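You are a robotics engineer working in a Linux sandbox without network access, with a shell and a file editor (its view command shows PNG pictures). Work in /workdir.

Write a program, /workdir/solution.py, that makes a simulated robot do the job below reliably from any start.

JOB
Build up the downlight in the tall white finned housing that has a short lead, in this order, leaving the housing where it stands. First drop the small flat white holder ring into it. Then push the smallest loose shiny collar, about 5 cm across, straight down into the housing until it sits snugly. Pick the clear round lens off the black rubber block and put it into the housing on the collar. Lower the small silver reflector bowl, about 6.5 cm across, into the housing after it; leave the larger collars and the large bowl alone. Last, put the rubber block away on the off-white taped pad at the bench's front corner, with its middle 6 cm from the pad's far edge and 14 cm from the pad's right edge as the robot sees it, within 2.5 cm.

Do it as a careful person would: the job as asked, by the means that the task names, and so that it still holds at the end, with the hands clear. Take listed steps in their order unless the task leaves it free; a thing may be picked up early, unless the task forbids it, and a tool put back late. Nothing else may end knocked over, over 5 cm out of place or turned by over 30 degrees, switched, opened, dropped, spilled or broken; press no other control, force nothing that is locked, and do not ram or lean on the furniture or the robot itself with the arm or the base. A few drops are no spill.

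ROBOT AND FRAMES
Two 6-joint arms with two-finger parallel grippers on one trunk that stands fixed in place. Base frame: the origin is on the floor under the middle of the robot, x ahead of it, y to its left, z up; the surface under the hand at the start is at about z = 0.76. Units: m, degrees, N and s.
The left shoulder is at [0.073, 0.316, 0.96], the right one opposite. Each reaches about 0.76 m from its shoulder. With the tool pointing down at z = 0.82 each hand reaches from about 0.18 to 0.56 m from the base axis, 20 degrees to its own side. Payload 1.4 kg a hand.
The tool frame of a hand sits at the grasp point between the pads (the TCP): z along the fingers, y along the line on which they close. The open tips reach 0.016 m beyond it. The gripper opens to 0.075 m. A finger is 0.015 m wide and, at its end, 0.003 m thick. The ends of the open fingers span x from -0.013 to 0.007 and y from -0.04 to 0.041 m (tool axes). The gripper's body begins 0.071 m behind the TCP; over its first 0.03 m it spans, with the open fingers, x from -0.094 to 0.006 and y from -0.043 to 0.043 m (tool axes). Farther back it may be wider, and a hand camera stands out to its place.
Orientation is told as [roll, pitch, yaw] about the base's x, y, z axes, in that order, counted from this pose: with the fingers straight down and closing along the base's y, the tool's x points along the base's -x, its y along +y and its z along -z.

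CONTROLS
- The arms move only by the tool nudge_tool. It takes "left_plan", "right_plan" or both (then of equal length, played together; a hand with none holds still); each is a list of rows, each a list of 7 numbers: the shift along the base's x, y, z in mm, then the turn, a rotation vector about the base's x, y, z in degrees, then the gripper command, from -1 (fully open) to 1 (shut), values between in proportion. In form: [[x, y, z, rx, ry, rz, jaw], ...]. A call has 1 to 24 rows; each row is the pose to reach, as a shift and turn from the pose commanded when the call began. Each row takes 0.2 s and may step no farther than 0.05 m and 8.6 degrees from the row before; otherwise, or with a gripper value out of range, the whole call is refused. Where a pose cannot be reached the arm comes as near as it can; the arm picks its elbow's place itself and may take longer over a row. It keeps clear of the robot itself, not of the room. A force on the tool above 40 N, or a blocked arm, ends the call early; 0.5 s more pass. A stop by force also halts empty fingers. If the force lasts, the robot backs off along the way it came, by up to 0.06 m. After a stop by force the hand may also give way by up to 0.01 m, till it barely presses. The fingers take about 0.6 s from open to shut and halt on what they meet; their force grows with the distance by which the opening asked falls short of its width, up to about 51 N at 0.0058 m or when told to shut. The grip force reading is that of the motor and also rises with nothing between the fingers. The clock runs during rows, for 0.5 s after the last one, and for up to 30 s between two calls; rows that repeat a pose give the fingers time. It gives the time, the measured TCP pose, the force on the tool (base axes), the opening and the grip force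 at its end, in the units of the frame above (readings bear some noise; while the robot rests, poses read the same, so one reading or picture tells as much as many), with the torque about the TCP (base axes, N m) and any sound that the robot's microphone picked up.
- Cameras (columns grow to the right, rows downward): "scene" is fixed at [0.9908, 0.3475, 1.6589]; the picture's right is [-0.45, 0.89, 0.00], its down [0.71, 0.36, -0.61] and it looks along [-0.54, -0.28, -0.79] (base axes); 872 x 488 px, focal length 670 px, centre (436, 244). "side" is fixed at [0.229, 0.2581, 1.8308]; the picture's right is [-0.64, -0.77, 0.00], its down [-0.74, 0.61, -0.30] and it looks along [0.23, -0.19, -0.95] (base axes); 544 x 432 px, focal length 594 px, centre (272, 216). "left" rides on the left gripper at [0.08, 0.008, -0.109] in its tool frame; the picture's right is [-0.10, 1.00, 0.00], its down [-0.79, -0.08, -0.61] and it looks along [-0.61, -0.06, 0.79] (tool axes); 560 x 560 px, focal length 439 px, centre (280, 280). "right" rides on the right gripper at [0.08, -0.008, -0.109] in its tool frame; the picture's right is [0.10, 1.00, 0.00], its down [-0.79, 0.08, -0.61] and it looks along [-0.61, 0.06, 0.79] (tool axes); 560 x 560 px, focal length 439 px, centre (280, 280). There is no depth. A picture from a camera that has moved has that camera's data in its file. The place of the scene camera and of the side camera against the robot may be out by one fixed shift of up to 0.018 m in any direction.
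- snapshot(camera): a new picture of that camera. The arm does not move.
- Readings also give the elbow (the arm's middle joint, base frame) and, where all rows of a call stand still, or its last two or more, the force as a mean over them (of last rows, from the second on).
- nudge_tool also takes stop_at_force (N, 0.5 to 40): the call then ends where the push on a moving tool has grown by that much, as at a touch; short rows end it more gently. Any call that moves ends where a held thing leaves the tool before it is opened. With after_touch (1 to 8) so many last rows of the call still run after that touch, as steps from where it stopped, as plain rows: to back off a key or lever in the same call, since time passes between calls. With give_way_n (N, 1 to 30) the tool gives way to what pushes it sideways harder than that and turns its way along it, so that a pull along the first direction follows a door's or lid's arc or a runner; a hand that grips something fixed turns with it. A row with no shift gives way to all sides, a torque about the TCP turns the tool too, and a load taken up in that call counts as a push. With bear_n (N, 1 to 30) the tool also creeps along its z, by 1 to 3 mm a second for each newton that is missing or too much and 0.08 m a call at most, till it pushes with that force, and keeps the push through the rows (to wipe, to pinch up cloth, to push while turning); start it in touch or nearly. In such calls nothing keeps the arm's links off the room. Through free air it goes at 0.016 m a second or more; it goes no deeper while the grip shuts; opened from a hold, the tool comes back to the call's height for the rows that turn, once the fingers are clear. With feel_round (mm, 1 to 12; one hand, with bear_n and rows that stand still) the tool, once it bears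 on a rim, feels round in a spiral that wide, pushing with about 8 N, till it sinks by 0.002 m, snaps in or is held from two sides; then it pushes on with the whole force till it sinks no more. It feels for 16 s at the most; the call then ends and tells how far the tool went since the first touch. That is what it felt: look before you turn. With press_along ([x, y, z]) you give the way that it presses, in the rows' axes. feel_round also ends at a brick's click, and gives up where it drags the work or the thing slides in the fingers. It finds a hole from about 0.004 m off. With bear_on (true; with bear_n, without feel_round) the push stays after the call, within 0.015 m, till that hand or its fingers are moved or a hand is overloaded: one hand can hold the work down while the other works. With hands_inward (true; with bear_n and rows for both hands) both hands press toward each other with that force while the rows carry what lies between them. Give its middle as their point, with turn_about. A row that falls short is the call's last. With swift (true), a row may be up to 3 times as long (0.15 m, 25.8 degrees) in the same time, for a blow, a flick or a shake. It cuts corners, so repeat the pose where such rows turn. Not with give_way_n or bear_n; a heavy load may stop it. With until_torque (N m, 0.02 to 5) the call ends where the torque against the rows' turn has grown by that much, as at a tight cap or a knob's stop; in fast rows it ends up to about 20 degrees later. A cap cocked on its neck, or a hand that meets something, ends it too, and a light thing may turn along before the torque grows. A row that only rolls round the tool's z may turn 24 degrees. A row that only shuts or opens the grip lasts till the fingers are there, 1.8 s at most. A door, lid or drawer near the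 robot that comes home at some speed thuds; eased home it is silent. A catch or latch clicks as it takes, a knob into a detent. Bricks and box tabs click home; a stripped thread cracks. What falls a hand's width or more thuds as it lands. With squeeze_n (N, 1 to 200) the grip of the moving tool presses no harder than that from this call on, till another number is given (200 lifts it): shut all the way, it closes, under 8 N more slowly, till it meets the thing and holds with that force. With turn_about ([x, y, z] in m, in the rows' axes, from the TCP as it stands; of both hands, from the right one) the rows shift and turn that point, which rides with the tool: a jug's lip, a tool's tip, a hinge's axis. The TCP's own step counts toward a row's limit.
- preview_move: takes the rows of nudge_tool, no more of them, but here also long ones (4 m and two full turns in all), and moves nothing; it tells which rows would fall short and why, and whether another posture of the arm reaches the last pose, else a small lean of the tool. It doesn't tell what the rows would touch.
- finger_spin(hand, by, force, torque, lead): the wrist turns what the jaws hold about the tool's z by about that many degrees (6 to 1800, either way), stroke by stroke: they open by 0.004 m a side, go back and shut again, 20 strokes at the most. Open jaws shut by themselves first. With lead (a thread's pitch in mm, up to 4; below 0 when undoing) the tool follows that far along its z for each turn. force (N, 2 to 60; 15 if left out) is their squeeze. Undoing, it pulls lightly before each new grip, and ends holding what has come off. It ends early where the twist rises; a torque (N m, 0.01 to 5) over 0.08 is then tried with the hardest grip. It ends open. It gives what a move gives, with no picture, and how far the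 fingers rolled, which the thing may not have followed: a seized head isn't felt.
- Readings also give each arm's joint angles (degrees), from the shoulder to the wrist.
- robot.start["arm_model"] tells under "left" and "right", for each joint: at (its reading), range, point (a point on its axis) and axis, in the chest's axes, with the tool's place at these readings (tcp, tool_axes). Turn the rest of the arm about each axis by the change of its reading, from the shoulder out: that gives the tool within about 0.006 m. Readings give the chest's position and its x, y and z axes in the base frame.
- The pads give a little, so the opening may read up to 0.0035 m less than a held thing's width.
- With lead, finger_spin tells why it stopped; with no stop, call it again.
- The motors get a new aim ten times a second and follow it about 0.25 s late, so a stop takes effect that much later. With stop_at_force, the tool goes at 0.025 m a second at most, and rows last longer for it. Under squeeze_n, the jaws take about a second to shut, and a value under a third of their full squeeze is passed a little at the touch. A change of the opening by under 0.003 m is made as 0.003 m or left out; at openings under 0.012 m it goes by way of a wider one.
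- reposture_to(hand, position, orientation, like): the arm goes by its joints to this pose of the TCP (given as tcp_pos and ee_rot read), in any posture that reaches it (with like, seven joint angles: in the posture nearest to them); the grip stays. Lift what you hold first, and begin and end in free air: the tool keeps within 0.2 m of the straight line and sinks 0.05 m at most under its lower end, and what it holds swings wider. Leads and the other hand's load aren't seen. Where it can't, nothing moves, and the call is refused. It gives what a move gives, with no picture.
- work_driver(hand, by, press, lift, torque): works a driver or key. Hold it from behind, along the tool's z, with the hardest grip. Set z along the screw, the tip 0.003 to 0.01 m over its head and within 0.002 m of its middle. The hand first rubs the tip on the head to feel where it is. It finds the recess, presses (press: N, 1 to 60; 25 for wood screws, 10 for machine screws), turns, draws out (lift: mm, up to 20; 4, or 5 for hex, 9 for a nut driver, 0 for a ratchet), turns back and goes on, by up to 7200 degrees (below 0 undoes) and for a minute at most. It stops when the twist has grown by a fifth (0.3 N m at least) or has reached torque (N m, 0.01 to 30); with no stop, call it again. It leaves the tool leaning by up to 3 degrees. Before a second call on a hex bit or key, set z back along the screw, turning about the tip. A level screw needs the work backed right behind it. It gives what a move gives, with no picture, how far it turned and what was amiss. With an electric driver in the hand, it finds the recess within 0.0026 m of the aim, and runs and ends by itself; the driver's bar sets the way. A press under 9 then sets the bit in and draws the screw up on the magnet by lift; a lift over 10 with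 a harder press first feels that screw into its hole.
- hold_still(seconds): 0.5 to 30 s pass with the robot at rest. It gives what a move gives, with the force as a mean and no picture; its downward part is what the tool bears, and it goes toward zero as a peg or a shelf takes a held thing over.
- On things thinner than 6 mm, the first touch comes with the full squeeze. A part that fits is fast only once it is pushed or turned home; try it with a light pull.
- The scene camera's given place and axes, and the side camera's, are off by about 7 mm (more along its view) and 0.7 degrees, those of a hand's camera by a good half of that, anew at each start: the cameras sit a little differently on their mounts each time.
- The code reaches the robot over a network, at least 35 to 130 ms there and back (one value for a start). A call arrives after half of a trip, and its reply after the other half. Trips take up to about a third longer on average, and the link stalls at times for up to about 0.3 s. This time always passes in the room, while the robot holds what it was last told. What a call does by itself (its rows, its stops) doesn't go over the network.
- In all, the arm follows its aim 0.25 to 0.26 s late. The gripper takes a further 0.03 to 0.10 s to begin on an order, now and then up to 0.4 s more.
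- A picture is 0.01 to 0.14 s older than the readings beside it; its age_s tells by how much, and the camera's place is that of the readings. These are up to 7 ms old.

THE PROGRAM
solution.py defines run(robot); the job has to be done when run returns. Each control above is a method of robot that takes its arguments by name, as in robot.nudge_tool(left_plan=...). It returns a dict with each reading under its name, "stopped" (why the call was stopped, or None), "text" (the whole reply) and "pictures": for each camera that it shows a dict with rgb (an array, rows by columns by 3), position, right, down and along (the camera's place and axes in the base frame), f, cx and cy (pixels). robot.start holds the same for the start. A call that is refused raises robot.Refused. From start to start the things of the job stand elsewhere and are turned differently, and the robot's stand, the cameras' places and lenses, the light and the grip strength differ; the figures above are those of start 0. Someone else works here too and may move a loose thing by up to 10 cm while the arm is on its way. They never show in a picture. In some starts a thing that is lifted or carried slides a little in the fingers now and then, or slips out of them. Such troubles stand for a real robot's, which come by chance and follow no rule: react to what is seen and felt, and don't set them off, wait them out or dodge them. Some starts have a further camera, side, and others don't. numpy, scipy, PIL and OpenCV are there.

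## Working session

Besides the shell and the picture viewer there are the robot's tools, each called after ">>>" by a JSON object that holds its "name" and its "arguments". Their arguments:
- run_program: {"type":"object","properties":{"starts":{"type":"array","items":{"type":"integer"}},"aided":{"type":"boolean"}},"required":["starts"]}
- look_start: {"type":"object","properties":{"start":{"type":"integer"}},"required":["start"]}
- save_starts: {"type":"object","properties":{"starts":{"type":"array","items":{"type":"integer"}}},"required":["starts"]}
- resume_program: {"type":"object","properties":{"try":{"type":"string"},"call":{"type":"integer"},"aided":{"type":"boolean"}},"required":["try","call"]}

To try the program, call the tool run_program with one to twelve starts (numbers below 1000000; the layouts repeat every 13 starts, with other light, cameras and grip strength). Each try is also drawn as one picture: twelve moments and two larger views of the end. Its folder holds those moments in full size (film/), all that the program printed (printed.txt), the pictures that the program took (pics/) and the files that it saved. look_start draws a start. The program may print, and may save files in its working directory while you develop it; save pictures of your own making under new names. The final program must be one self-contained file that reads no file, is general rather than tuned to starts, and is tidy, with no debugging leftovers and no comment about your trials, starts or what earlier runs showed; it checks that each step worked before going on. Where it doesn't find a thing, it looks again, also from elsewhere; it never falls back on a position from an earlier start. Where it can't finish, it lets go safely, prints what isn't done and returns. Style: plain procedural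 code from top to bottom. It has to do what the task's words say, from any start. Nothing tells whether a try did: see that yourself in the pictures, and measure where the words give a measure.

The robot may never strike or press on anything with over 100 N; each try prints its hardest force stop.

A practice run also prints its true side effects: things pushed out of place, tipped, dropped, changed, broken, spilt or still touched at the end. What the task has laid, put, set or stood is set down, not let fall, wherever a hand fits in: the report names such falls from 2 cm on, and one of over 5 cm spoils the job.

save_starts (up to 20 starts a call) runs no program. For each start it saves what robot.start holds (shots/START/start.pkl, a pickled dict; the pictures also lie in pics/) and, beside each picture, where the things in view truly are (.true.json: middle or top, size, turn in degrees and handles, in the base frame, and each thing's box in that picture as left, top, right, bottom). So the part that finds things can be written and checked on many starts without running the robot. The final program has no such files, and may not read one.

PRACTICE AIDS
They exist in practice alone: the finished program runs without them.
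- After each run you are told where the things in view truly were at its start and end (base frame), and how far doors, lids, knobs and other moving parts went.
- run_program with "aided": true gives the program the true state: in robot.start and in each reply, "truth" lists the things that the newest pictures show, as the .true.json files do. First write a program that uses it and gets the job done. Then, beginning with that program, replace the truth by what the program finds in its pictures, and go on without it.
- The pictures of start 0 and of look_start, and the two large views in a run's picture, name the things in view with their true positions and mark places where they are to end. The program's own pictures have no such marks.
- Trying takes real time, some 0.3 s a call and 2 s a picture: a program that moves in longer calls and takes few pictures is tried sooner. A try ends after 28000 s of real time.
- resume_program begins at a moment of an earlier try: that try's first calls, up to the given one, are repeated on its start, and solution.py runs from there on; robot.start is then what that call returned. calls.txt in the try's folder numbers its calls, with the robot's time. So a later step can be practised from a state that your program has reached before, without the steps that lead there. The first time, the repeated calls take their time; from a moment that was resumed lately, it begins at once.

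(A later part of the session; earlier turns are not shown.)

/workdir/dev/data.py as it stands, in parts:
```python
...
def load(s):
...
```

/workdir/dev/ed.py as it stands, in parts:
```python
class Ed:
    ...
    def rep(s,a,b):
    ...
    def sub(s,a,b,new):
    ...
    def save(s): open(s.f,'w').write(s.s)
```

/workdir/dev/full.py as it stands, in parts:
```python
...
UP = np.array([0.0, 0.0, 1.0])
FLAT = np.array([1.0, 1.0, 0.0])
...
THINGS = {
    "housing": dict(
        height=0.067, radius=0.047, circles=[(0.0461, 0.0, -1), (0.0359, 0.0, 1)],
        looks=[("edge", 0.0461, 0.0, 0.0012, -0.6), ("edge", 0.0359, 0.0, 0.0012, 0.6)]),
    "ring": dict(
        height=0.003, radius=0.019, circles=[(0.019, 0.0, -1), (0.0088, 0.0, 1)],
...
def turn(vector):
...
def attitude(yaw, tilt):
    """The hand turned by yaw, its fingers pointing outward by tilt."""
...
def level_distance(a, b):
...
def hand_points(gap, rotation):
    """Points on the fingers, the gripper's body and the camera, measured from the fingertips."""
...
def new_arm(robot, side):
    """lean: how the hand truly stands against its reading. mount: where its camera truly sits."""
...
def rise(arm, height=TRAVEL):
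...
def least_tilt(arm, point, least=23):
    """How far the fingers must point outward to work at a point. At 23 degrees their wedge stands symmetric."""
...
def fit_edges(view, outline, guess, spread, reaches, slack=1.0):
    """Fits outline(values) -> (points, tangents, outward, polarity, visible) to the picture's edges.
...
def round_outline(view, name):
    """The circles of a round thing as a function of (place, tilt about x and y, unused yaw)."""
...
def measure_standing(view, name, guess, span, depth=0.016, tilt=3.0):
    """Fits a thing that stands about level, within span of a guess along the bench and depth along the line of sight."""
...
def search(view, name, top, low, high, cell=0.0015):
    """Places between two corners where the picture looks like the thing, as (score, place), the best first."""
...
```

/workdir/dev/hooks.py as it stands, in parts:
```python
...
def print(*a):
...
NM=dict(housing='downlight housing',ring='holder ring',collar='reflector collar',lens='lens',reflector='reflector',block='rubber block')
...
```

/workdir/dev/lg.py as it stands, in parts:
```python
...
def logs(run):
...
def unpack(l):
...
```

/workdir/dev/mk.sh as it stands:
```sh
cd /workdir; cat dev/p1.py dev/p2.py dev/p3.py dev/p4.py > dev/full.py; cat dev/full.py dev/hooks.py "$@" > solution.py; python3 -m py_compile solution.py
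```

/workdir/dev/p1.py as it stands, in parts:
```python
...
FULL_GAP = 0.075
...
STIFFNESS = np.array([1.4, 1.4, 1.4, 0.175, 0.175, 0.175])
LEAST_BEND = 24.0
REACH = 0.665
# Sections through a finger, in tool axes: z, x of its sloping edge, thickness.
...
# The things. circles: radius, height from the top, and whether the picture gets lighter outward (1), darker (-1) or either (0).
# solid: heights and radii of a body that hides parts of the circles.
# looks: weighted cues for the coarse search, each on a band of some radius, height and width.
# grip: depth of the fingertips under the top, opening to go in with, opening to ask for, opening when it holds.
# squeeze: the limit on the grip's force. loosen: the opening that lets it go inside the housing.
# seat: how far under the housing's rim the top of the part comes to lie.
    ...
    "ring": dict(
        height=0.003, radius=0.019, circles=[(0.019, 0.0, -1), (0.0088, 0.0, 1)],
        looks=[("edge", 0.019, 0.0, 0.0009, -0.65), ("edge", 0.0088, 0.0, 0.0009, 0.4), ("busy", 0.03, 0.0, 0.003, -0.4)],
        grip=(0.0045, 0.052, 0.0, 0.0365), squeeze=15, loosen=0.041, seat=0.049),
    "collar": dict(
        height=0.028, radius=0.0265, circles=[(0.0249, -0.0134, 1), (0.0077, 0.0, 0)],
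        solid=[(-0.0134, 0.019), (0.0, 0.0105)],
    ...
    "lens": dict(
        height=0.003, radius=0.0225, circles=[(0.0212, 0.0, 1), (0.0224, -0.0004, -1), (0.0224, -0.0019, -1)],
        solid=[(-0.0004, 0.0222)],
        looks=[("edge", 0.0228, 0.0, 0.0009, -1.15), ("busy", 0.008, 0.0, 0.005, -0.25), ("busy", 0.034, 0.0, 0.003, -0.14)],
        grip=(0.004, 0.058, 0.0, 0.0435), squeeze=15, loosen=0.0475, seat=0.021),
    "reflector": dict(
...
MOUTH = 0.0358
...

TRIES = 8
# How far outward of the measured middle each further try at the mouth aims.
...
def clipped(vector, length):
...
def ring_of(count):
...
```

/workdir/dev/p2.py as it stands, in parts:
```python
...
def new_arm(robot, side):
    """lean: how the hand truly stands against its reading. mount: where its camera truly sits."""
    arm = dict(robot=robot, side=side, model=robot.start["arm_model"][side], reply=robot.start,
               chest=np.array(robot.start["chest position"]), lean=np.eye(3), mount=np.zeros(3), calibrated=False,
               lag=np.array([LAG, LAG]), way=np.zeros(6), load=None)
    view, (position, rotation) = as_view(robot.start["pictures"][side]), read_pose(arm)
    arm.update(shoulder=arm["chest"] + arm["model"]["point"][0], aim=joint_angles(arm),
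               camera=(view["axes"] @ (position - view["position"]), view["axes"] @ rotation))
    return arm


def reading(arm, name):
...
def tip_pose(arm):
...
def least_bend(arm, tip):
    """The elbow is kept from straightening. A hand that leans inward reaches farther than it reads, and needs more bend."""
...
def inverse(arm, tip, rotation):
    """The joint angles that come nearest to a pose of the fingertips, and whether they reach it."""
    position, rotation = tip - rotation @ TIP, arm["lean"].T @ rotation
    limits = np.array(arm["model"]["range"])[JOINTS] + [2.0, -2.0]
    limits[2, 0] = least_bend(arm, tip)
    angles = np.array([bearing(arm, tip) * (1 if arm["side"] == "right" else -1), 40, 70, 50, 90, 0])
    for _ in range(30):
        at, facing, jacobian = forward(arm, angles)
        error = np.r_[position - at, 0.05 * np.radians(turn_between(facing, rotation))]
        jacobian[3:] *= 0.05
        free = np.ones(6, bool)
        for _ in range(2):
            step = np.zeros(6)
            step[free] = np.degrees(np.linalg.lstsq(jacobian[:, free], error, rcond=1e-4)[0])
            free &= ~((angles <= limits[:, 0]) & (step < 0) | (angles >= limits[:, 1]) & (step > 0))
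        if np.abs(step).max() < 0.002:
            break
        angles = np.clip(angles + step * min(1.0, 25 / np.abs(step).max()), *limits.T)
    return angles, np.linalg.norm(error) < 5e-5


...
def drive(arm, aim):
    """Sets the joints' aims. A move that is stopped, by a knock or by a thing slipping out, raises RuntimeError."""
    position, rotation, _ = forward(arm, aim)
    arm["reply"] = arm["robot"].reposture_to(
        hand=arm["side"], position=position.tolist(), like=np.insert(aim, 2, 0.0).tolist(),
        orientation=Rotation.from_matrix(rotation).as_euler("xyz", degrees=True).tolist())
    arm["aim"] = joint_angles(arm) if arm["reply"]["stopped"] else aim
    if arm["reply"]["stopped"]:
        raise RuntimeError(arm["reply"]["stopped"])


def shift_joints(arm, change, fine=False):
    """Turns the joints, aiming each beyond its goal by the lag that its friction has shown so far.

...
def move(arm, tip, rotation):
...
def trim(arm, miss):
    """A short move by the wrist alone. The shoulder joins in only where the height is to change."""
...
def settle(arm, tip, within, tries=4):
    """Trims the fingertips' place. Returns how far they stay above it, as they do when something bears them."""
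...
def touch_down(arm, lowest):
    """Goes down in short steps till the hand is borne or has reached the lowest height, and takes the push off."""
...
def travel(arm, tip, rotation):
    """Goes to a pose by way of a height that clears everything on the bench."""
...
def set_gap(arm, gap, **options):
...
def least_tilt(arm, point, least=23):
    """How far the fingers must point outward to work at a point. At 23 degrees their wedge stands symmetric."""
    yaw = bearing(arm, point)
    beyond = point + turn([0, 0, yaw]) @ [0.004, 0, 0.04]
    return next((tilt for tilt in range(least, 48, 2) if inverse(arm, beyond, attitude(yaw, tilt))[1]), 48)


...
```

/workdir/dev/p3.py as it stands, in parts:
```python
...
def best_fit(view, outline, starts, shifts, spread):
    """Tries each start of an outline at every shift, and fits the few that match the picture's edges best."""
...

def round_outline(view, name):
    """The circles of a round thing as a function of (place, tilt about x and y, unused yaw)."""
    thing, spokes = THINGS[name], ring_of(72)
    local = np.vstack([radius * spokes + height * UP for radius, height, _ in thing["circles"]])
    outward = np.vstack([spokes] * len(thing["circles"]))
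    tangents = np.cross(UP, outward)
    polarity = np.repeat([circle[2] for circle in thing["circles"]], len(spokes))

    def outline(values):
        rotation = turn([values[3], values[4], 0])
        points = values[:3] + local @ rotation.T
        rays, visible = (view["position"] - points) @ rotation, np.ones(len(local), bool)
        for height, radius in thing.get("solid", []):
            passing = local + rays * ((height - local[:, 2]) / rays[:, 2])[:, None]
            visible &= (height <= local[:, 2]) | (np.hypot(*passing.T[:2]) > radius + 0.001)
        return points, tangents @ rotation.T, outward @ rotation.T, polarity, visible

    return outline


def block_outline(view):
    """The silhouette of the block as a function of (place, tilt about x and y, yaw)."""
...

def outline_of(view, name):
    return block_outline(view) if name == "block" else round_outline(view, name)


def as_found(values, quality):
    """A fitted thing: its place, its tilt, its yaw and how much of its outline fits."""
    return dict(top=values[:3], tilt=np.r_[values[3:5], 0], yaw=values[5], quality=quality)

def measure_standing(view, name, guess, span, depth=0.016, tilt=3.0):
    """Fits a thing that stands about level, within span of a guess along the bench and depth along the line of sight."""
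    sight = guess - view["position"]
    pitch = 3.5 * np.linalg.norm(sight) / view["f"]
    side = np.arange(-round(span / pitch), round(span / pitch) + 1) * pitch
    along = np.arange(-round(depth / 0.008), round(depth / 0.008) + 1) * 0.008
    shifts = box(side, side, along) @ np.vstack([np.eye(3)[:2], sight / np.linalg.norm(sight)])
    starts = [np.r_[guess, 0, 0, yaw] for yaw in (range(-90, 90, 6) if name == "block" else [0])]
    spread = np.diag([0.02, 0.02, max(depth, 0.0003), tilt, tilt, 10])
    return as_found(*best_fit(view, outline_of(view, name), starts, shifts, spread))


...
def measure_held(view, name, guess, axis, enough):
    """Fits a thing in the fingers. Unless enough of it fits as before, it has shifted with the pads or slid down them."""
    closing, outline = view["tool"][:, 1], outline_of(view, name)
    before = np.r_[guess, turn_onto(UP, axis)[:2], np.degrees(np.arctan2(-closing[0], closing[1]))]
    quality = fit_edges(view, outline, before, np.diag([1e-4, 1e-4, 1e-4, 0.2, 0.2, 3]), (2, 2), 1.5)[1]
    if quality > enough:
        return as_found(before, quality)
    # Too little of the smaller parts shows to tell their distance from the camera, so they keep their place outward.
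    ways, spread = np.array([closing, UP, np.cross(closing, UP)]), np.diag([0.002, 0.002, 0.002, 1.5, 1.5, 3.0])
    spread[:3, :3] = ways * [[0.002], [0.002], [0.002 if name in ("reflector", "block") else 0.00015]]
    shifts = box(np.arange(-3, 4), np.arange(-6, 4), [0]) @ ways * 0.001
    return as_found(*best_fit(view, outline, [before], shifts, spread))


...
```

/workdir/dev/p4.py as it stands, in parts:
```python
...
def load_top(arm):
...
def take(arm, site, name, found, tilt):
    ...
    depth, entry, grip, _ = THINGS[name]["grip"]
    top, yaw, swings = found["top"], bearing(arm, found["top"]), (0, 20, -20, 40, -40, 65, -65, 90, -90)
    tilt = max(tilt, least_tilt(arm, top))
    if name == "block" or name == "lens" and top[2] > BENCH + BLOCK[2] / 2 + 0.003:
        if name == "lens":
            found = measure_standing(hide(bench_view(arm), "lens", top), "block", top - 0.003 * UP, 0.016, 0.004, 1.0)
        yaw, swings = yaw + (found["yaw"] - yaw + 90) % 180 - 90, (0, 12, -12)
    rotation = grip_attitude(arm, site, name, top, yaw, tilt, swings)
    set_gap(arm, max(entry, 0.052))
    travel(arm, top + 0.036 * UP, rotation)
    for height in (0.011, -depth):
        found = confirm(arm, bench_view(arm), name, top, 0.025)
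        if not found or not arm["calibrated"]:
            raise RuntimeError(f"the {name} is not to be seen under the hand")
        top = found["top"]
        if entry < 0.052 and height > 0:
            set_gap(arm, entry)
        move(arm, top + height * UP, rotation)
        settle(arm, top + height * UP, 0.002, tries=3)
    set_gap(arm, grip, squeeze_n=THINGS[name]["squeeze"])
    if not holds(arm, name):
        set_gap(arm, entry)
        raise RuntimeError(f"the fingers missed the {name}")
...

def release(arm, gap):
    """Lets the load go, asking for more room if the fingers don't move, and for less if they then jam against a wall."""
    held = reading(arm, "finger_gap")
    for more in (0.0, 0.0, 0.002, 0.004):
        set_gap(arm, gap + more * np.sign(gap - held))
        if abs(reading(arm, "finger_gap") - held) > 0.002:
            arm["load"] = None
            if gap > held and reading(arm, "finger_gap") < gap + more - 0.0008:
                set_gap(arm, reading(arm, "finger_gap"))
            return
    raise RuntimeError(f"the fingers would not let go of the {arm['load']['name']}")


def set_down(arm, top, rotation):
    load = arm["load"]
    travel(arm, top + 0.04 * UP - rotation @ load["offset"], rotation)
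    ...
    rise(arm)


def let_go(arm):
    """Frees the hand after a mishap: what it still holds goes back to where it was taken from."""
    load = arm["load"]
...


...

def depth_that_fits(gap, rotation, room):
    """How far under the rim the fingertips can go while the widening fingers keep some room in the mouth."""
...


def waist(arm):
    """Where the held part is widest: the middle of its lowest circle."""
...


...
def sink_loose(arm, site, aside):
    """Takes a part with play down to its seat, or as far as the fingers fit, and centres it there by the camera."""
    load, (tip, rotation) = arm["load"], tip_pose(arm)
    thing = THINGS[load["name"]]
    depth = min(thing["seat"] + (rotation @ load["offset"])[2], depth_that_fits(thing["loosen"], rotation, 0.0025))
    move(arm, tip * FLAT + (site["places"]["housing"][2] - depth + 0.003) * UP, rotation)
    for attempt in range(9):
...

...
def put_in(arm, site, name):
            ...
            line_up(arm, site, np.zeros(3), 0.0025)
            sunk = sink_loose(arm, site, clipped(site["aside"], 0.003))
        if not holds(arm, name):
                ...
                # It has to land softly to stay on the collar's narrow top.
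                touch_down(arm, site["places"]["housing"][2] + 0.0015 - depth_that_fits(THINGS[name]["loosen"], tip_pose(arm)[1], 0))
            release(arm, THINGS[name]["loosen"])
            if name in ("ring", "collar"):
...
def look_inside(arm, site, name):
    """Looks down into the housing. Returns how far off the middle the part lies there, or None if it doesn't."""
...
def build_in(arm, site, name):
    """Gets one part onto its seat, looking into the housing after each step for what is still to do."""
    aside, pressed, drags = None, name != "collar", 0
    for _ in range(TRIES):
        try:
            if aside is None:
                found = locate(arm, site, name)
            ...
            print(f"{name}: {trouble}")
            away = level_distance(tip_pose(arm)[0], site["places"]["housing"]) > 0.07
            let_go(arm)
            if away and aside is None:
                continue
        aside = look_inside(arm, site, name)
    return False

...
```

>>> {"name": "resume_program", "arguments": {"try": "043_start20", "call": 87, "aided": true}}

```text
start 20: the program crashed; ended at 91 s after 21 calls; force stops 0; side effects: none; picture: runs/045_start20/film.png
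truly, at the start (base frame, m): holder ring middle [0.6, 0.202, 0.762], turned -92.0 degrees; downlight housing middle [0.597, 0.033, 0.794], turned 115.0 degrees; reflector collar middle [0.41, -0.01, 0.774], turned -90.0 degrees; first housing mouth top [0.597, 0.033, 0.775], turned 123.0 degrees; lens middle [0.39, 0.09, 0.785], turned -90.0 degrees; reflector middle [0.43, 0.19, 0.776], turned -90.0 degrees; rubber block middle [0.39, 0.09, 0.772], turned -90.0 degrees; taped work pad top [0.384, -0.232, 0.762], turned -90.0 degrees; right torque collar middle [0.375, -0.355, 0.971], turned to 60.0 degrees (shut 0.0, open 200.0); tissue paper middle [0.36, 0.306, 0.762], its own corners [[0.351, 0.303, 0.764], [0.356, 0.297, 0.76], [0.369, 0.308, 0.76], [0.363, 0.315, 0.76]], 100% lying open; electric screwdriver middle [0.376, -0.355, 1.085], turned -60.0 degrees; right driver bit middle [0.374, -0.355, 0.917], turned to -0.0 degrees (shut 0.0, open 360.0); tissue paper middle [0.314, -0.265, 0.762], its own corners [[0.274, -0.246, 0.762], [0.295, -0.305, 0.762], [0.353, -0.283, 0.762], [0.332, -0.225, 0.762]], 100% lying open; right start lever middle [0.388, -0.376, 1.057], turned to -0.0 degrees (shut 0.0, open 4.0); small downlight housing middle [0.541, -0.219, 0.783], turned -90.0 degrees; screw middle [0.578, -0.137, 0.762], turned -64.0 degrees
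truly, at the end (base frame, m): downlight housing middle [0.597, 0.033, 0.794], turned 115.0 degrees; reflector collar middle [0.605, 0.033, 0.792], turned -72.0 degrees; first housing mouth top [0.597, 0.033, 0.775], turned 123.0 degrees; lens middle [0.39, 0.09, 0.785], turned -90.0 degrees; reflector middle [0.43, 0.19, 0.776], turned -90.0 degrees; rubber block middle [0.39, 0.09, 0.772], turned -90.0 degrees; taped work pad top [0.384, -0.232, 0.762], turned -90.0 degrees; downlight lead middle [0.643, 0.052, 0.764]; lead connector middle [0.682, 0.051, 0.763], turned 85.0 degrees; screw middle [0.614, -0.112, 0.762], turned 106.0 degrees; screw middle [0.59, -0.115, 0.762], turned 104.0 degrees; screw middle [0.607, -0.113, 0.762], turned -78.0 degrees; screw middle [0.598, -0.117, 0.762], turned 100.0 degrees; screw middle [0.598, -0.116, 0.766], turned -80.0 degrees; screw middle [0.608, -0.117, 0.766], turned -58.0 degrees; screw bag middle [0.673, -0.112, 0.783]
truly, parts that move: right torque collar turns from 0 (shut) to 200 (open) degrees: 60 at the start, 60 to 60 on the way, 60 at the end; right driver bit turns from 0 (shut) to 360 (open) degrees: -0 at the start, -0 to -0 on the way, -0 at the end; right start lever turns from 0 (shut) to 4 (open) degrees: -0 at the start, -0 to -0 on the way, -0 at the end
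start [ 31.8   6.9 106.1]  collar [ 5. -2.] t4 ring [-1. -1.] t0
aside [ 6.5 -1.7  0. ] lean [ 3.5 -0.8  0. ]
looked [25.   8.7 95.2]  collar [ 5. -2.] t4 ring [-1. -1.] t0
round [  7.1  -1.7 -29.9]  collar [ 5. -2.] t4 ring [-1. -1.] t0
grip 19.4 [  7.3  -1.6 -27.7]  collar [ 8. -1.] t4 ring [2. 0.] t0
calls 21 pics 7 real 17 s cpu 1
Traceback (most recent call last):
  File "solution.py", line 1217, in run
    try: _run(_Count(robot))
         ~~~~^^^^^^^^^^^^^^^
  File "solution.py", line 1264, in _run
    trim(arm,0.006*UP); st('up %.1f z%s'%(reading(arm,'finger_gap')*1e3,_R['T'].get(NM['collar'],{}).get('foot_top_z')))
    ~~~~^^^^^^^^^^^^^^
  File "solution.py", line 273, in trim
    shift_joints(arm, np.degrees(change), fine=True)
    ~~~~~~~~~~~~^^^^^^^^^^^^^^^^^^^^^^^^^^^^^^^^^^^^
  File "solution.py", line 244, in shift_joints
    drive(arm, np.where(way == 0, arm["aim"], aim))
    ~~~~~^^^^^^^^^^^^^^^^^^^^^^^^^^^^^^^^^^^^^^^^^^
  File "solution.py", line 1171, in drive
    try: _drive(arm,aim)
         ~~~~~~^^^^^^^^^
  File "solution.py", line 230, in drive
    raise RuntimeError(arm["reply"]["stopped"])
RuntimeError: stopped (left hand): the held thing left the tool; the commanded pose is now the measured one
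```

```bash
cd /workdir; python3 - <<'E'
import pickle,sys,json,glob
sys.path.insert(0,'dev')
import full as F, numpy as np
np.set_printoptions(precision=1,suppress=True)
def fits(gap,rot,aside):
    p=F.hand_points(gap,rot)+aside; r=np.hypot(*p.T[:2])
    return p[(r>F.MOUTH)&(r<0.055),2].min()*1e3
for gap in (0,0.0435,0.0465,0.0475):
  print('gap',gap)
  for t in (17,23,27,31,35):
    print(' ',t,np.array([fits(gap,F.attitude(0,t),np.array([x,y,0])*1e-3) for x,y in ((-8,0),(-4,0),(-2,0),(0,0),(2,0),(4,0),(8,0),(0,2),(0,4),(0,8))]))
class R: pass
for s in range(13):
    r=R(); r.start=pickle.load(open(f'shots/{s}/start.pkl','rb')); a=F.new_arm(r,'left')
    o=[]
    for k in (s,s+13,s+26):
        t=json.load(open(sorted(glob.glob(f'shots/{k}/pics/*scene.true.json')+glob.glob(f'shots/{k}/*scene.true.json'))[0]))
        t=t if isinstance(t,list) else t['things']
        h=[x for x in t if x['name']=='downlight housing'][0]; p=np.r_[h['centre'][:2],.827]
        o.append('%s d%.0f t%d'%(p[:2]*1e3,F.level_distance(p,a['shoulder'])*1e3,F.least_tilt(a,p)))
    print(s,o)
E
```

```text
gap 0
  17 [54.9 59.1 56.4 53.8 52.4 48.6 43.6 52.4 51.1 48.6]
  23 [46.2 50.8 53.5 55.4 57.2 59.1 54.  53.5 50.8 46.2]
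  27 [41.  45.4 47.2 49.9 51.7 53.4 57.  48.1 46.3 41.9]
  31 [35.8 40.1 42.7 44.4 46.1 47.8 51.3 42.7 41.8 38.4]
  35 [31.6 35.7 38.2 39.8 41.4 43.1 46.4 38.2 37.4 34.1]
gap 0.0435
  17 [26.2 29.1 31.  31.9 29.9 27.4 22.4 28.1 24.3 13.7]
  23 [22.2 25.9 26.8 28.7 29.6 30.5 27.8 25.9 22.2 12.1]
  27 [20.5 23.1 24.9 26.7 27.6 28.5 30.3 23.1 20.5 11.6]
  31 [18.7 21.3 23.  23.8 25.5 26.4 28.1 21.3 18.7 10.1]
  35 [16.1 19.3 21.  21.8 23.4 24.2 25.9 19.3 17.7  9.5]
gap 0.0465
  17 [23.3 26.2 28.1 29.1 27.4 24.9 19.9 25.2 21.1  8. ]
  23 [20.4 23.2 25.  25.9 27.8 28.7 23.9 23.2 19.5  7.5]
  27 [18.7 21.4 23.1 24.  25.8 26.7 28.5 21.4 17.8  7.1]
  31 [16.1 19.5 21.3 22.1 23.  24.7 26.4 19.5 16.1  5.8]
  35 [14.4 17.7 19.3 20.2 21.  22.6 24.2 17.7 14.4  5.4]
gap 0.0475
  17 [22.4 26.2 27.1 28.1 26.1 23.6 18.7 24.3 19.9  6.1]
  23 [19.5 23.2 24.1 25.9 26.8 27.8 23.9 22.2 18.5  5.7]
  27 [17.8 21.4 22.3 23.1 24.9 25.8 27.4 20.5 16.9  5.3]
  31 [15.3 19.5 20.4 21.3 23.  23.8 25.5 18.7 15.3  4.1]
  35 [13.6 17.7 18.5 19.3 21.  21.8 23.4 17.7 13.6  3.8]
0 ['[655. 204.] d603 t33', '[655. 204.] d603 t33', '[655. 204.] d603 t33']
1 ['[547.  88.] d531 t23', '[547.  88.] d531 t23', '[547.  88.] d531 t23']
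2 ['[489.  65.] d489 t23', '[489.  65.] d489 t23', '[489.  65.] d489 t23']
3 ['[467. 103.] d452 t23', '[467. 103.] d452 t23', '[467. 103.] d452 t23']
4 ['[626. 158.] d583 t29', '[626. 158.] d583 t29', '[626. 158.] d583 t29']
5 ['[598. 131.] d564 t25', '[598. 131.] d564 t25', '[598. 131.] d564 t25']
6 ['[593.  11.] d606 t33', '[593.  11.] d606 t33', '[593.  11.] d606 t33']
7 ['[597.  33.] d600 t33', '[597.  33.] d600 t33', '[597.  33.] d600 t33']
8 ['[572.  58.] d566 t25', '[572.  58.] d566 t25', '[572.  58.] d566 t25']
9 ['[620. 203.] d568 t25', '[620. 203.] d568 t25', '[620. 203.] d568 t25']
10 ['[516.  50.] d520 t23', '[516.  50.] d520 t23', '[516.  50.] d520 t23']
11 ['[543. 145.] d507 t23', '[543. 145.] d507 t23', '[543. 145.] d507 t23']
12 ['[575. 148.] d537 t23', '[575. 148.] d537 t23', '[575. 148.] d537 t23']
```

```bash
cd /workdir; cat dev/lg.py | head -40
```

```text
import sys; sys.path.insert(0,'/workdir/dev')
from view import *
import full
from full import *
np.set_printoptions(precision=2,suppress=True,linewidth=200)
_C={}
def logs(run):
    if run not in _C: _C[run]=pickle.load(open(glob.glob('/workdir/runs/%03d_start%s'%(int(str(run).split('.')[0]),(str(run)+'.*').split('.')[1]))[0]+'/log.pkl','rb'))
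    return _C[run]
def unpack(l):
    v=dict(l['view']); rgb=cv2.imdecode(v['jpg'],1); v['rgb']=rgb
    v['grey']=cv2.GaussianBlur(rgb.astype('f4').mean(2),(0,0),.8)
    v['slopes']=np.gradient(v['grey'])[::-1]
    v['free']=np.unpackbits(v['free'])[:rgb.shape[0]*rgb.shape[1]].reshape(rgb.shape[:2])
    return v
def draw(l,half=110,K=1.8,found=None,dots=True,gamma=.8,mask=False,v=None):
    v=v or unpack(l); f=found or l['found']; name=l['name']
    im=(255*(v['rgb']/255.)**gamma).astype('u1')
    if mask: im[v['free']==0,2]=160
    c=project(v,f['top']); 
    if half is None: c=np.array(im.shape[1::-1])/2; half=max(im.shape)/2
    M=np.array([[K,0,K*(half-c[0])],[0,K,K*(half-c[1])]]); n=int(2*half*K)
    im=cv2.warpAffine(im,M,(n,n),flags=cv2.INTER_CUBIC)
    if dots:
        o=(block_outline(v) if name=='block' else round_outline(v,name))(np.r_[f['top'],f['tilt'][:2],f['yaw']])
        for u in project(v,o[0][o[4]][::2])@M[:,:2].T+M[:,2]: cv2.circle(im,(int(round(u[0])),int(round(u[1]))),1,(255,0,0),-1)
    cv2.putText(im,'%s q%.2f'%(l.get('lab',l['tag']),f['quality']),(4,14),0,.45,(255,255,0),1)
    return im
if __name__=='__main__':
    kw=eval(sys.argv[2]) if len(sys.argv)>2 else {}
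    cols=kw.pop('cols',3); ims=[]
    for part in sys.argv[1].split():
        r,idx=part.split(':'); L=logs(r)
        for i in eval('['+idx+']'):
            L[i]['lab']=f"{r}:{i} "+L[i]['tag'][-22:]; ims.append(draw(L[i],**kw))
    mont(ims,cols=cols)
```

```bash
cd /workdir; cat > dev/t19.py <<'E'
from lg import *
import re
name=sys.argv[1]; NM=dict(collar='reflector collar',lens='lens',ring='holder ring',reflector='reflector')
rows=[]
for d in sorted(glob.glob('/workdir/runs/0*_start*')):
    m=re.search(r'(\d+)_start(\d+)',d)
    if int(m[1]) not in eval(sys.argv[2]) or not glob.glob(d+'/log.pkl'): continue
    L=pickle.load(open(d+'/log.pkl','rb')); out=[]
    for i,l in enumerate(L[:-1]):
        if l['tag']=='see_load '+name and L[i+1]['tag']=='confirm housing' and L[i+1]['found']['quality']>.6 and l['truth']:
            T=l['truth']; t,h=T.get(NM[name]),T.get('downlight housing')
            if not t or not h: continue
            v=unpack(l); rim=L[i+1]['found']; b=np.degrees(np.arctan2(rim['top'][1]-.3,rim['top'][0]-.06)); R=turn([0,0,-b])
            true=(np.array(t['centre'])-h['centre'])*FLAT
            up=turn(-rim['tilt'])
            def err(val):
                c=val[:3]-THINGS[name]['height']/2*turn([val[3],val[4],0])@UP
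                return (R@(up@(c-rim['top'])-true))[0]*1e3
            f=l['found']; v0=np.r_[f['top'],f['tilt'][:2],0]; o=round_outline(v,name)
            res=[err(v0)]
            for sx,st in ((.002,1.5),(.005,1.5),(.005,4)):
                val,q=fit_edges(v,o,v0,np.diag([sx,sx,sx,st,st,1]),(4,3,2,2)); res.append(err(val))
            out.append(res+[q])
    if out: print(m[0],'  '.join(str(np.array(c).round(1)) for c in np.array(out)[:3].T)); rows+=out[:3]
rows=np.array(rows); print(rows.mean(0),rows.std(0))
E
cd dev; python3 t19.py collar "(28,31,35,43)"
```

```text
028_start0 [1.9 5.5 3.4]  [1.5 5.  2.6]  [1.5 4.7 2.1]  [1.3 4.7 2.2]  [0.7 0.7 0.6]
028_start10 [-0.3  3.5  1.5]  [-1.2  3.3  2.4]  [-1.5  3.   2.6]  [-1.8  2.9  2.6]  [0.7 0.5 0.6]
028_start3 [-0.5 -0.6 -0.2]  [-0.8 -0.9  0. ]  [-1.  -1.   0.4]  [-1.1 -1.   1. ]  [0.6 0.7 0.5]
028_start6 [-1.7 -0.6  0.5]  [-2.4 -1.2  0. ]  [-3.1 -1.6 -0.5]  [-4.3 -2.3 -0.7]  [0.7 0.6 0.6]
028_start8 [-0.2 -1.2]  [-0.7 -1.2]  [-0.7 -1.2]  [-0.7 -1.2]  [0.6 0.7]
028_start9 [-2.]  [-2.3]  [-3.5]  [-3.7]  [0.6]
031_start13 [0.  0.6 0.6]  [-0.6 -0.5 -0.8]  [-1.  -4.1 -3.4]  [-0.9 -4.  -3.4]  [0.5 0.5 0.6]
031_start14 [ 0.2 -5.5 -5.2]  [ 0.8 -5.3 -5.1]  [ 1.6 -5.3 -5. ]  [ 2.1 -4.9 -4.6]  [0.5 0.6 0.6]
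031_start19 [-1.7 -1.1 -1.4]  [-3.5 -2.9 -2.1]  [-4.7 -4.4 -3.7]  [-4.4 -4.1 -3.4]  [0.8 0.7 0.7]
031_start21 [-0.2 -0.9]  [-0.7 -1. ]  [-0.7 -1.1]  [-0.7 -1.1]  [0.5 0.6]
031_start23 [-0.1 -0.6]  [-0.7 -1. ]  [-0.8 -1.2]  [-0.9 -1.2]  [0.8 0.8]
031_start25 [-0.2 -0.2  1.6]  [-1.3 -0.9  1.4]  [-1.8 -1.3  1. ]  [-1.7 -1.3  0.9]  [0.5 0.5 0.5]
035_start15 [-0.4 -0.4]  [-1.  -1.1]  [-1.1 -1.5]  [-1.3 -2.7]  [0.7 0.6]
035_start17 [-1.1 -1.4 -1.7]  [-1.  -2.6 -0.4]  [-1.1 -4.2  0. ]  [-0.2 -5.5 -0.3]  [0.6 0.7 0.7]
035_start18 [ 0.  -0.4 -0.5]  [-0.9 -0.4 -1. ]  [-1.2 -0.4 -1.3]  [-1.4  0.1 -1.2]  [0.8 0.6 0.6]
035_start20 [-2.  -0.2 -1.5]  [-3.7 -1.7 -1.7]  [-5.  -3.6 -1.8]  [-5.6 -4.1 -3.1]  [0.7 0.7 0.7]
035_start22 [0.8 0.8 0.1]  [ 0.3 -0.5 -0.9]  [-0.1 -1.9 -1.2]  [-0.3 -1.2 -1.1]  [0.6 0.6 0.6]
035_start24 [-2.2 -2.1 -1.6]  [-2.5 -1.5 -1. ]  [-2.8 -1.1 -0.8]  [-2.2 -1.1 -0.8]  [0.5 0.7 0.7]
035_start26 [-0.6 -0.3]  [-1.5 -1. ]  [-2.7 -1.6]  [ 2.4 -0.9]  [0.7 0.6]
043_start16 [-0.6 -1.1]  [-2.3 -2.5]  [-3.1 -3.2]  [-3.5 -4.4]  [0.6 0.5]
043_start17 [0.9 0.4 0.6]  [-0.2 -0.3 -0. ]  [-0.4 -0.5 -6.3]  [-0.6 -0.7 -5.6]  [0.7 0.6 0.7]
043_start20 [-3.1 -3.4 -3.9]  [-6.1 -5.8 -3. ]  [-6.5 -7.1 -2.3]  [-6.5 -7.1 -1.5]  [0.7 0.6 0.6]
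043_start24 [-2.4]  [-3.4]  [-4.2]  [-4.2]  [0.6]
043_start27 [-0.3  0.2]  [-0.6  0.2]  [-0.8  0.1]  [-0.7  0.4]  [0.4 0.5]
[-0.54 -1.12 -1.69 -1.65  0.62] [1.77 1.94 2.28 2.41 0.08]
```

```bash
cd /workdir/dev; for i in 1 2 3 4; do cp p$i.py p${i}_v6.py; done; cat ed.py; python3 - <<'E'
from ed import Ed
e=Ed('p1.py')
e.rep('LEAST_BEND = 24.0\n','LEAST_BEND, MOST_BEND = 24.0, 150.0\n')
e.rep('''# solid: heights''','''# underside: the circles that show when it lies the other way up.
# solid: heights''')
e.rep('''# squeeze: the limit''','''# ahead: how far outward of its middle it is gripped, which lets the leaning fingers go deeper into the housing.
# squeeze: the limit''')
e.rep('''circles=[(0.019, 0.0, -1), (0.0088, 0.0, 1)],
''','''circles=[(0.019, 0.0, -1), (0.0088, 0.0, 1)], underside=[(0.019, 0.0, -1), (0.0064, 0.0, 1)],
''')
e.rep('circles=[(0.0249, -0.0134, 1)','circles=[(0.025, -0.0134, 1)')
e.rep('''circles=[(0.0212, 0.0, 1), (0.0224, -0.0004, -1), (0.0224, -0.0019, -1)],
        solid=[(-0.0004, 0.0222)],''','''circles=[(0.0209, 0.0, 1), (0.0221, -0.0004, -1), (0.0221, -0.0019, -1)],
        solid=[(-0.0004, 0.0219)],''')
e.rep('grip=(0.004, 0.058, 0.0, 0.0435), squeeze=15, loosen=0.0475','grip=(0.005, 0.058, 0.0, 0.0435), ahead=0.0025, squeeze=15, loosen=0.047')
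e.save()

e=Ed('p2.py')
e.rep("way=np.zeros(6), load=None)","way=np.zeros(6), most_bend=MOST_BEND, load=None)")
e.rep("    limits[2, 0] = least_bend(arm, tip)\n","    limits[2] = least_bend(arm, tip), arm[\"most_bend\"]\n")
e.rep('''    arm["reply"] = arm["robot"].reposture_to(
        hand=arm["side"], position=position.tolist(), like=np.insert(aim, 2, 0.0).tolist(),
        orientation=Rotation.from_matrix(rotation).as_euler("xyz", degrees=True).tolist())
''','''    try:
        arm["reply"] = arm["robot"].reposture_to(
            hand=arm["side"], position=position.tolist(), like=np.insert(aim, 2, 0.0).tolist(),
            orientation=Rotation.from_matrix(rotation).as_euler("xyz", degrees=True).tolist())
    except arm["robot"].Refused:
        if aim[2] > 135:
            # The folded arm comes too near to the robot itself.
            arm["most_bend"] = aim[2] - 4
        raise
''')
e.rep('''    return next((tilt for tilt in range(least, 48, 2) if inverse(arm, beyond, attitude(yaw, tilt))[1]), 48)
''','''    for tilt in range(least, 48, 2):
        angles, reached = inverse(arm, beyond, attitude(yaw, tilt))
        if reached or angles[2] > 120:
            return tilt
    return 48
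''')
e.save()

e=Ed('p3.py')
e.rep('''def round_outline(view, name):''','''def round_outline(view, thing, circles):''')
e.rep('''    thing, spokes = THINGS[name], ring_of(72)
    local = np.vstack([radius * spokes + height * UP for radius, height, _ in thing["circles"]])
    outward = np.vstack([spokes] * len(thing["circles"]))''','''    spokes = ring_of(72)
    local = np.vstack([radius * spokes + height * UP for radius, height, _ in circles])
    outward = np.vstack([spokes] * len(circles))''')
e.rep('''for circle in thing["circles"]], len(spokes))''','''for circle in circles], len(spokes))''')
e.rep('''def outline_of(view, name):
    return block_outline(view) if name == "block" else round_outline(view, name)


def as_found(values, quality):
    """A fitted thing: its place, its tilt, its yaw and how much of its outline fits."""
''','''def outlines_of(view, name):
    thing = THINGS[name]
    return [round_outline(view, thing, thing[face]) for face in ("circles", "underside") if face in thing] or [block_outline(view)]


def best_of(fits):
    """The best fit of a thing: its place, its tilt, its yaw and how much of its outline fits."""
    values, quality = max(fits, key=lambda fit: fit[1])
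''')
e.rep('''    return as_found(*best_fit(view, outline_of(view, name), starts, shifts, spread))''','''    return best_of(best_fit(view, outline, starts, shifts, spread) for outline in outlines_of(view, name))''')
e.rep('''    closing, outline = view["tool"][:, 1], outline_of(view, name)''','''    closing, outlines = view["tool"][:, 1], outlines_of(view, name)''')
e.rep('''    quality = fit_edges(view, outline, before, np.diag([1e-4, 1e-4, 1e-4, 0.2, 0.2, 3]), (2, 2), 1.5)[1]
    if quality > enough:
        return as_found(before, quality)
''','''    still = np.diag([1e-4, 1e-4, 1e-4, 0.2, 0.2, 3])
    found = best_of((before, fit_edges(view, outline, before, still, (2, 2), 1.5)[1]) for outline in outlines)
    if found["quality"] > enough:
        return found
''')
e.rep('''    return as_found(*best_fit(view, outline, [before], shifts, spread))''','''    return best_of(best_fit(view, outline, [before], shifts, spread) for outline in outlines)''')
e.save()

e=Ed('p4.py')
e.rep('''    set_gap(arm, max(entry, 0.052))
    travel(arm, top + 0.036 * UP, rotation)''','''    ahead = THINGS[name].get("ahead", 0.0) * np.cross(rotation[:, 1], UP)
    set_gap(arm, max(entry, 0.052))
    travel(arm, top + 0.036 * UP, rotation)''')
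e.rep('''        move(arm, top + height * UP, rotation)
        settle(arm, top + height * UP, 0.002, tries=3)''','''        move(arm, top + ahead + height * UP, rotation)
        settle(arm, top + ahead + height * UP, 0.002, tries=3)''')
e.sub('def release(arm, gap):','def set_down','''def release(arm, gap):
    """Lets the load go. Fingers that jam against a wall close again and, if they still hold it, open a little higher."""
    held = reading(arm, "finger_gap")
    for _ in range(4):
        set_gap(arm, gap)
        if reading(arm, "finger_gap") < min(gap - 0.0008, held + 0.006):
            set_gap(arm, held - 0.004)
        if abs(reading(arm, "finger_gap") - held) > 0.002:
            arm["load"] = None
            return
        trim(arm, 0.003 * UP)
    raise RuntimeError(f"the fingers would not let go of the {arm['load']['name']}")


''')
e.sub('def depth_that_fits','def waist','''def depth_that_fits(gap, rotation, aside, room):
    """How far under the rim the fingertips can go, aside of its middle, while the widening fingers keep some room."""
    points = hand_points(gap, rotation) + aside * FLAT
    radii = np.hypot(*points.T[:2])
    return points[(radii > MOUTH - room) & (radii < THINGS["housing"]["radius"] + 0.008), 2].min()


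''')
e.rep('''    thing = THINGS[load["name"]]
    depth = min(thing["seat"] + (rotation @ load["offset"])[2], depth_that_fits(thing["loosen"], rotation, 0.0025))
''','''    thing, offset = THINGS[load["name"]], rotation @ load["offset"]
    depth = min(thing["seat"] + offset[2], depth_that_fits(thing["loosen"], rotation, aside - offset, 0.002))
''')
e.rep('''            sunk = sink_loose(arm, site, clipped(site["aside"], 0.003))''','''            sunk = sink_loose(arm, site, clipped(site["aside"], 0.006 if name == "collar" else 0.002))''')
e.rep('''                touch_down(arm, site["places"]["housing"][2] + 0.0015 - depth_that_fits(THINGS[name]["loosen"], tip_pose(arm)[1], 0))
''','''                (tip, rotation), rim = tip_pose(arm), site["places"]["housing"]
                depth = depth_that_fits(THINGS[name]["loosen"], rotation, tip - rim, 0.0)
                touch_down(arm, rim[2] - min(depth - 0.002, THINGS[name]["seat"] + (load_top(arm) - tip)[2] - 0.002))
''')
e.save()
E
grep -n "round_outline\|outline_of" lg.py hooks.py | head
```

```text
class Ed:
    def __init__(s,f): s.f='/workdir/dev/'+f; s.s=open(s.f).read()
    def rep(s,a,b):
        assert s.s.count(a)>=1,a
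        s.s=s.s.replace(a,b); return s
    def sub(s,a,b,new):
        i=s.s.index(a); j=s.s.index(b,i+1) if b else len(s.s); s.s=s.s[:i]+new+s.s[j:]; return s
    def save(s): open(s.f,'w').write(s.s)
lg.py:25:        o=(block_outline(v) if name=='block' else round_outline(v,name))(np.r_[f['top'],f['tilt'][:2],f['yaw']])
```

```bash
cd /workdir/dev; python3 - <<'E'
from ed import Ed
e=Ed('p4.py')
e.rep('''                depth = depth_that_fits(THINGS[name]["loosen"], rotation, tip - rim, 0.0)
                touch_down(arm, rim[2] - min(depth - 0.002, THINGS[name]["seat"] + (load_top(arm) - tip)[2] - 0.002))
''','''                touch_down(arm, rim[2] + 0.002 - depth_that_fits(THINGS[name]["loosen"], rotation, tip - rim, 0.0))
''')
e.rep('''    aside, pressed, drags = None, name != "collar", 0
    for _ in range(TRIES):
        try:
            if aside is None:''','''    pressed, drags = name != "collar", 0
    for attempt in range(TRIES):
        try:
            aside = look_inside(arm, site, name) if attempt else None
            if aside is None:''')
e.rep('''            away = level_distance(tip_pose(arm)[0], site["places"]["housing"]) > 0.07
            let_go(arm)
            if away and aside is None:
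                continue
        aside = look_inside(arm, site, name)
''','''            let_go(arm)
''')
e.rep('''    arm["load"] = None
    rise(arm)
    set_gap(arm, FULL_GAP)
''','''    arm["load"] = None
    for _ in range(3):
        with suppress(RuntimeError, arm["robot"].Refused):
            rise(arm)
            set_gap(arm, FULL_GAP)
            return
''')
e.save()
Ed('p1.py').rep('TRIES = 8','TRIES = 10').save()
Ed('lg.py').rep("(block_outline(v) if name=='block' else round_outline(v,name))","outlines_of(v,name)[0]").save()
E
cd ..; sh dev/mk.sh; cd dev; python3 - <<'E'
from lg import *
L=logs('43.28')
for i in (2,7,10,17,9,12):
    l=L[i]; f=measure_standing(unpack(l),'ring',*l['args'],**l['kw']); print(i,f['top']*1e3,f['quality'],l['found']['quality'])
for r,idx in (('43.20',(33,38)),):
    for i in idx:
        l=logs(r)[i]; f=measure_standing(unpack(l),'ring',*l['args'],**l['kw']); print(i,f['top']*1e3,f['quality'],l['found']['quality'])
E
```

```text
2 [561.34 180.48 770.29] 0.9861111111111112 0.9861111111111112
7 [554.35 121.54 770.42] 1.0 0.5
10 [554.96 124.85 769.  ] 1.0 0.5
17 [554.62 123.6  769.64] 1.0 0.5
9 [176.7  468.95 784.63] 0.19444444444444445 0.19444444444444445
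12 [549.21 615.14 748.78] 0.3472222222222222 0.3472222222222222
33 [606.26  31.4  786.37] 0.5069444444444444 0.5069444444444444
38 [601.33  32.02 790.9 ] 0.3888888888888889 0.3888888888888889
```

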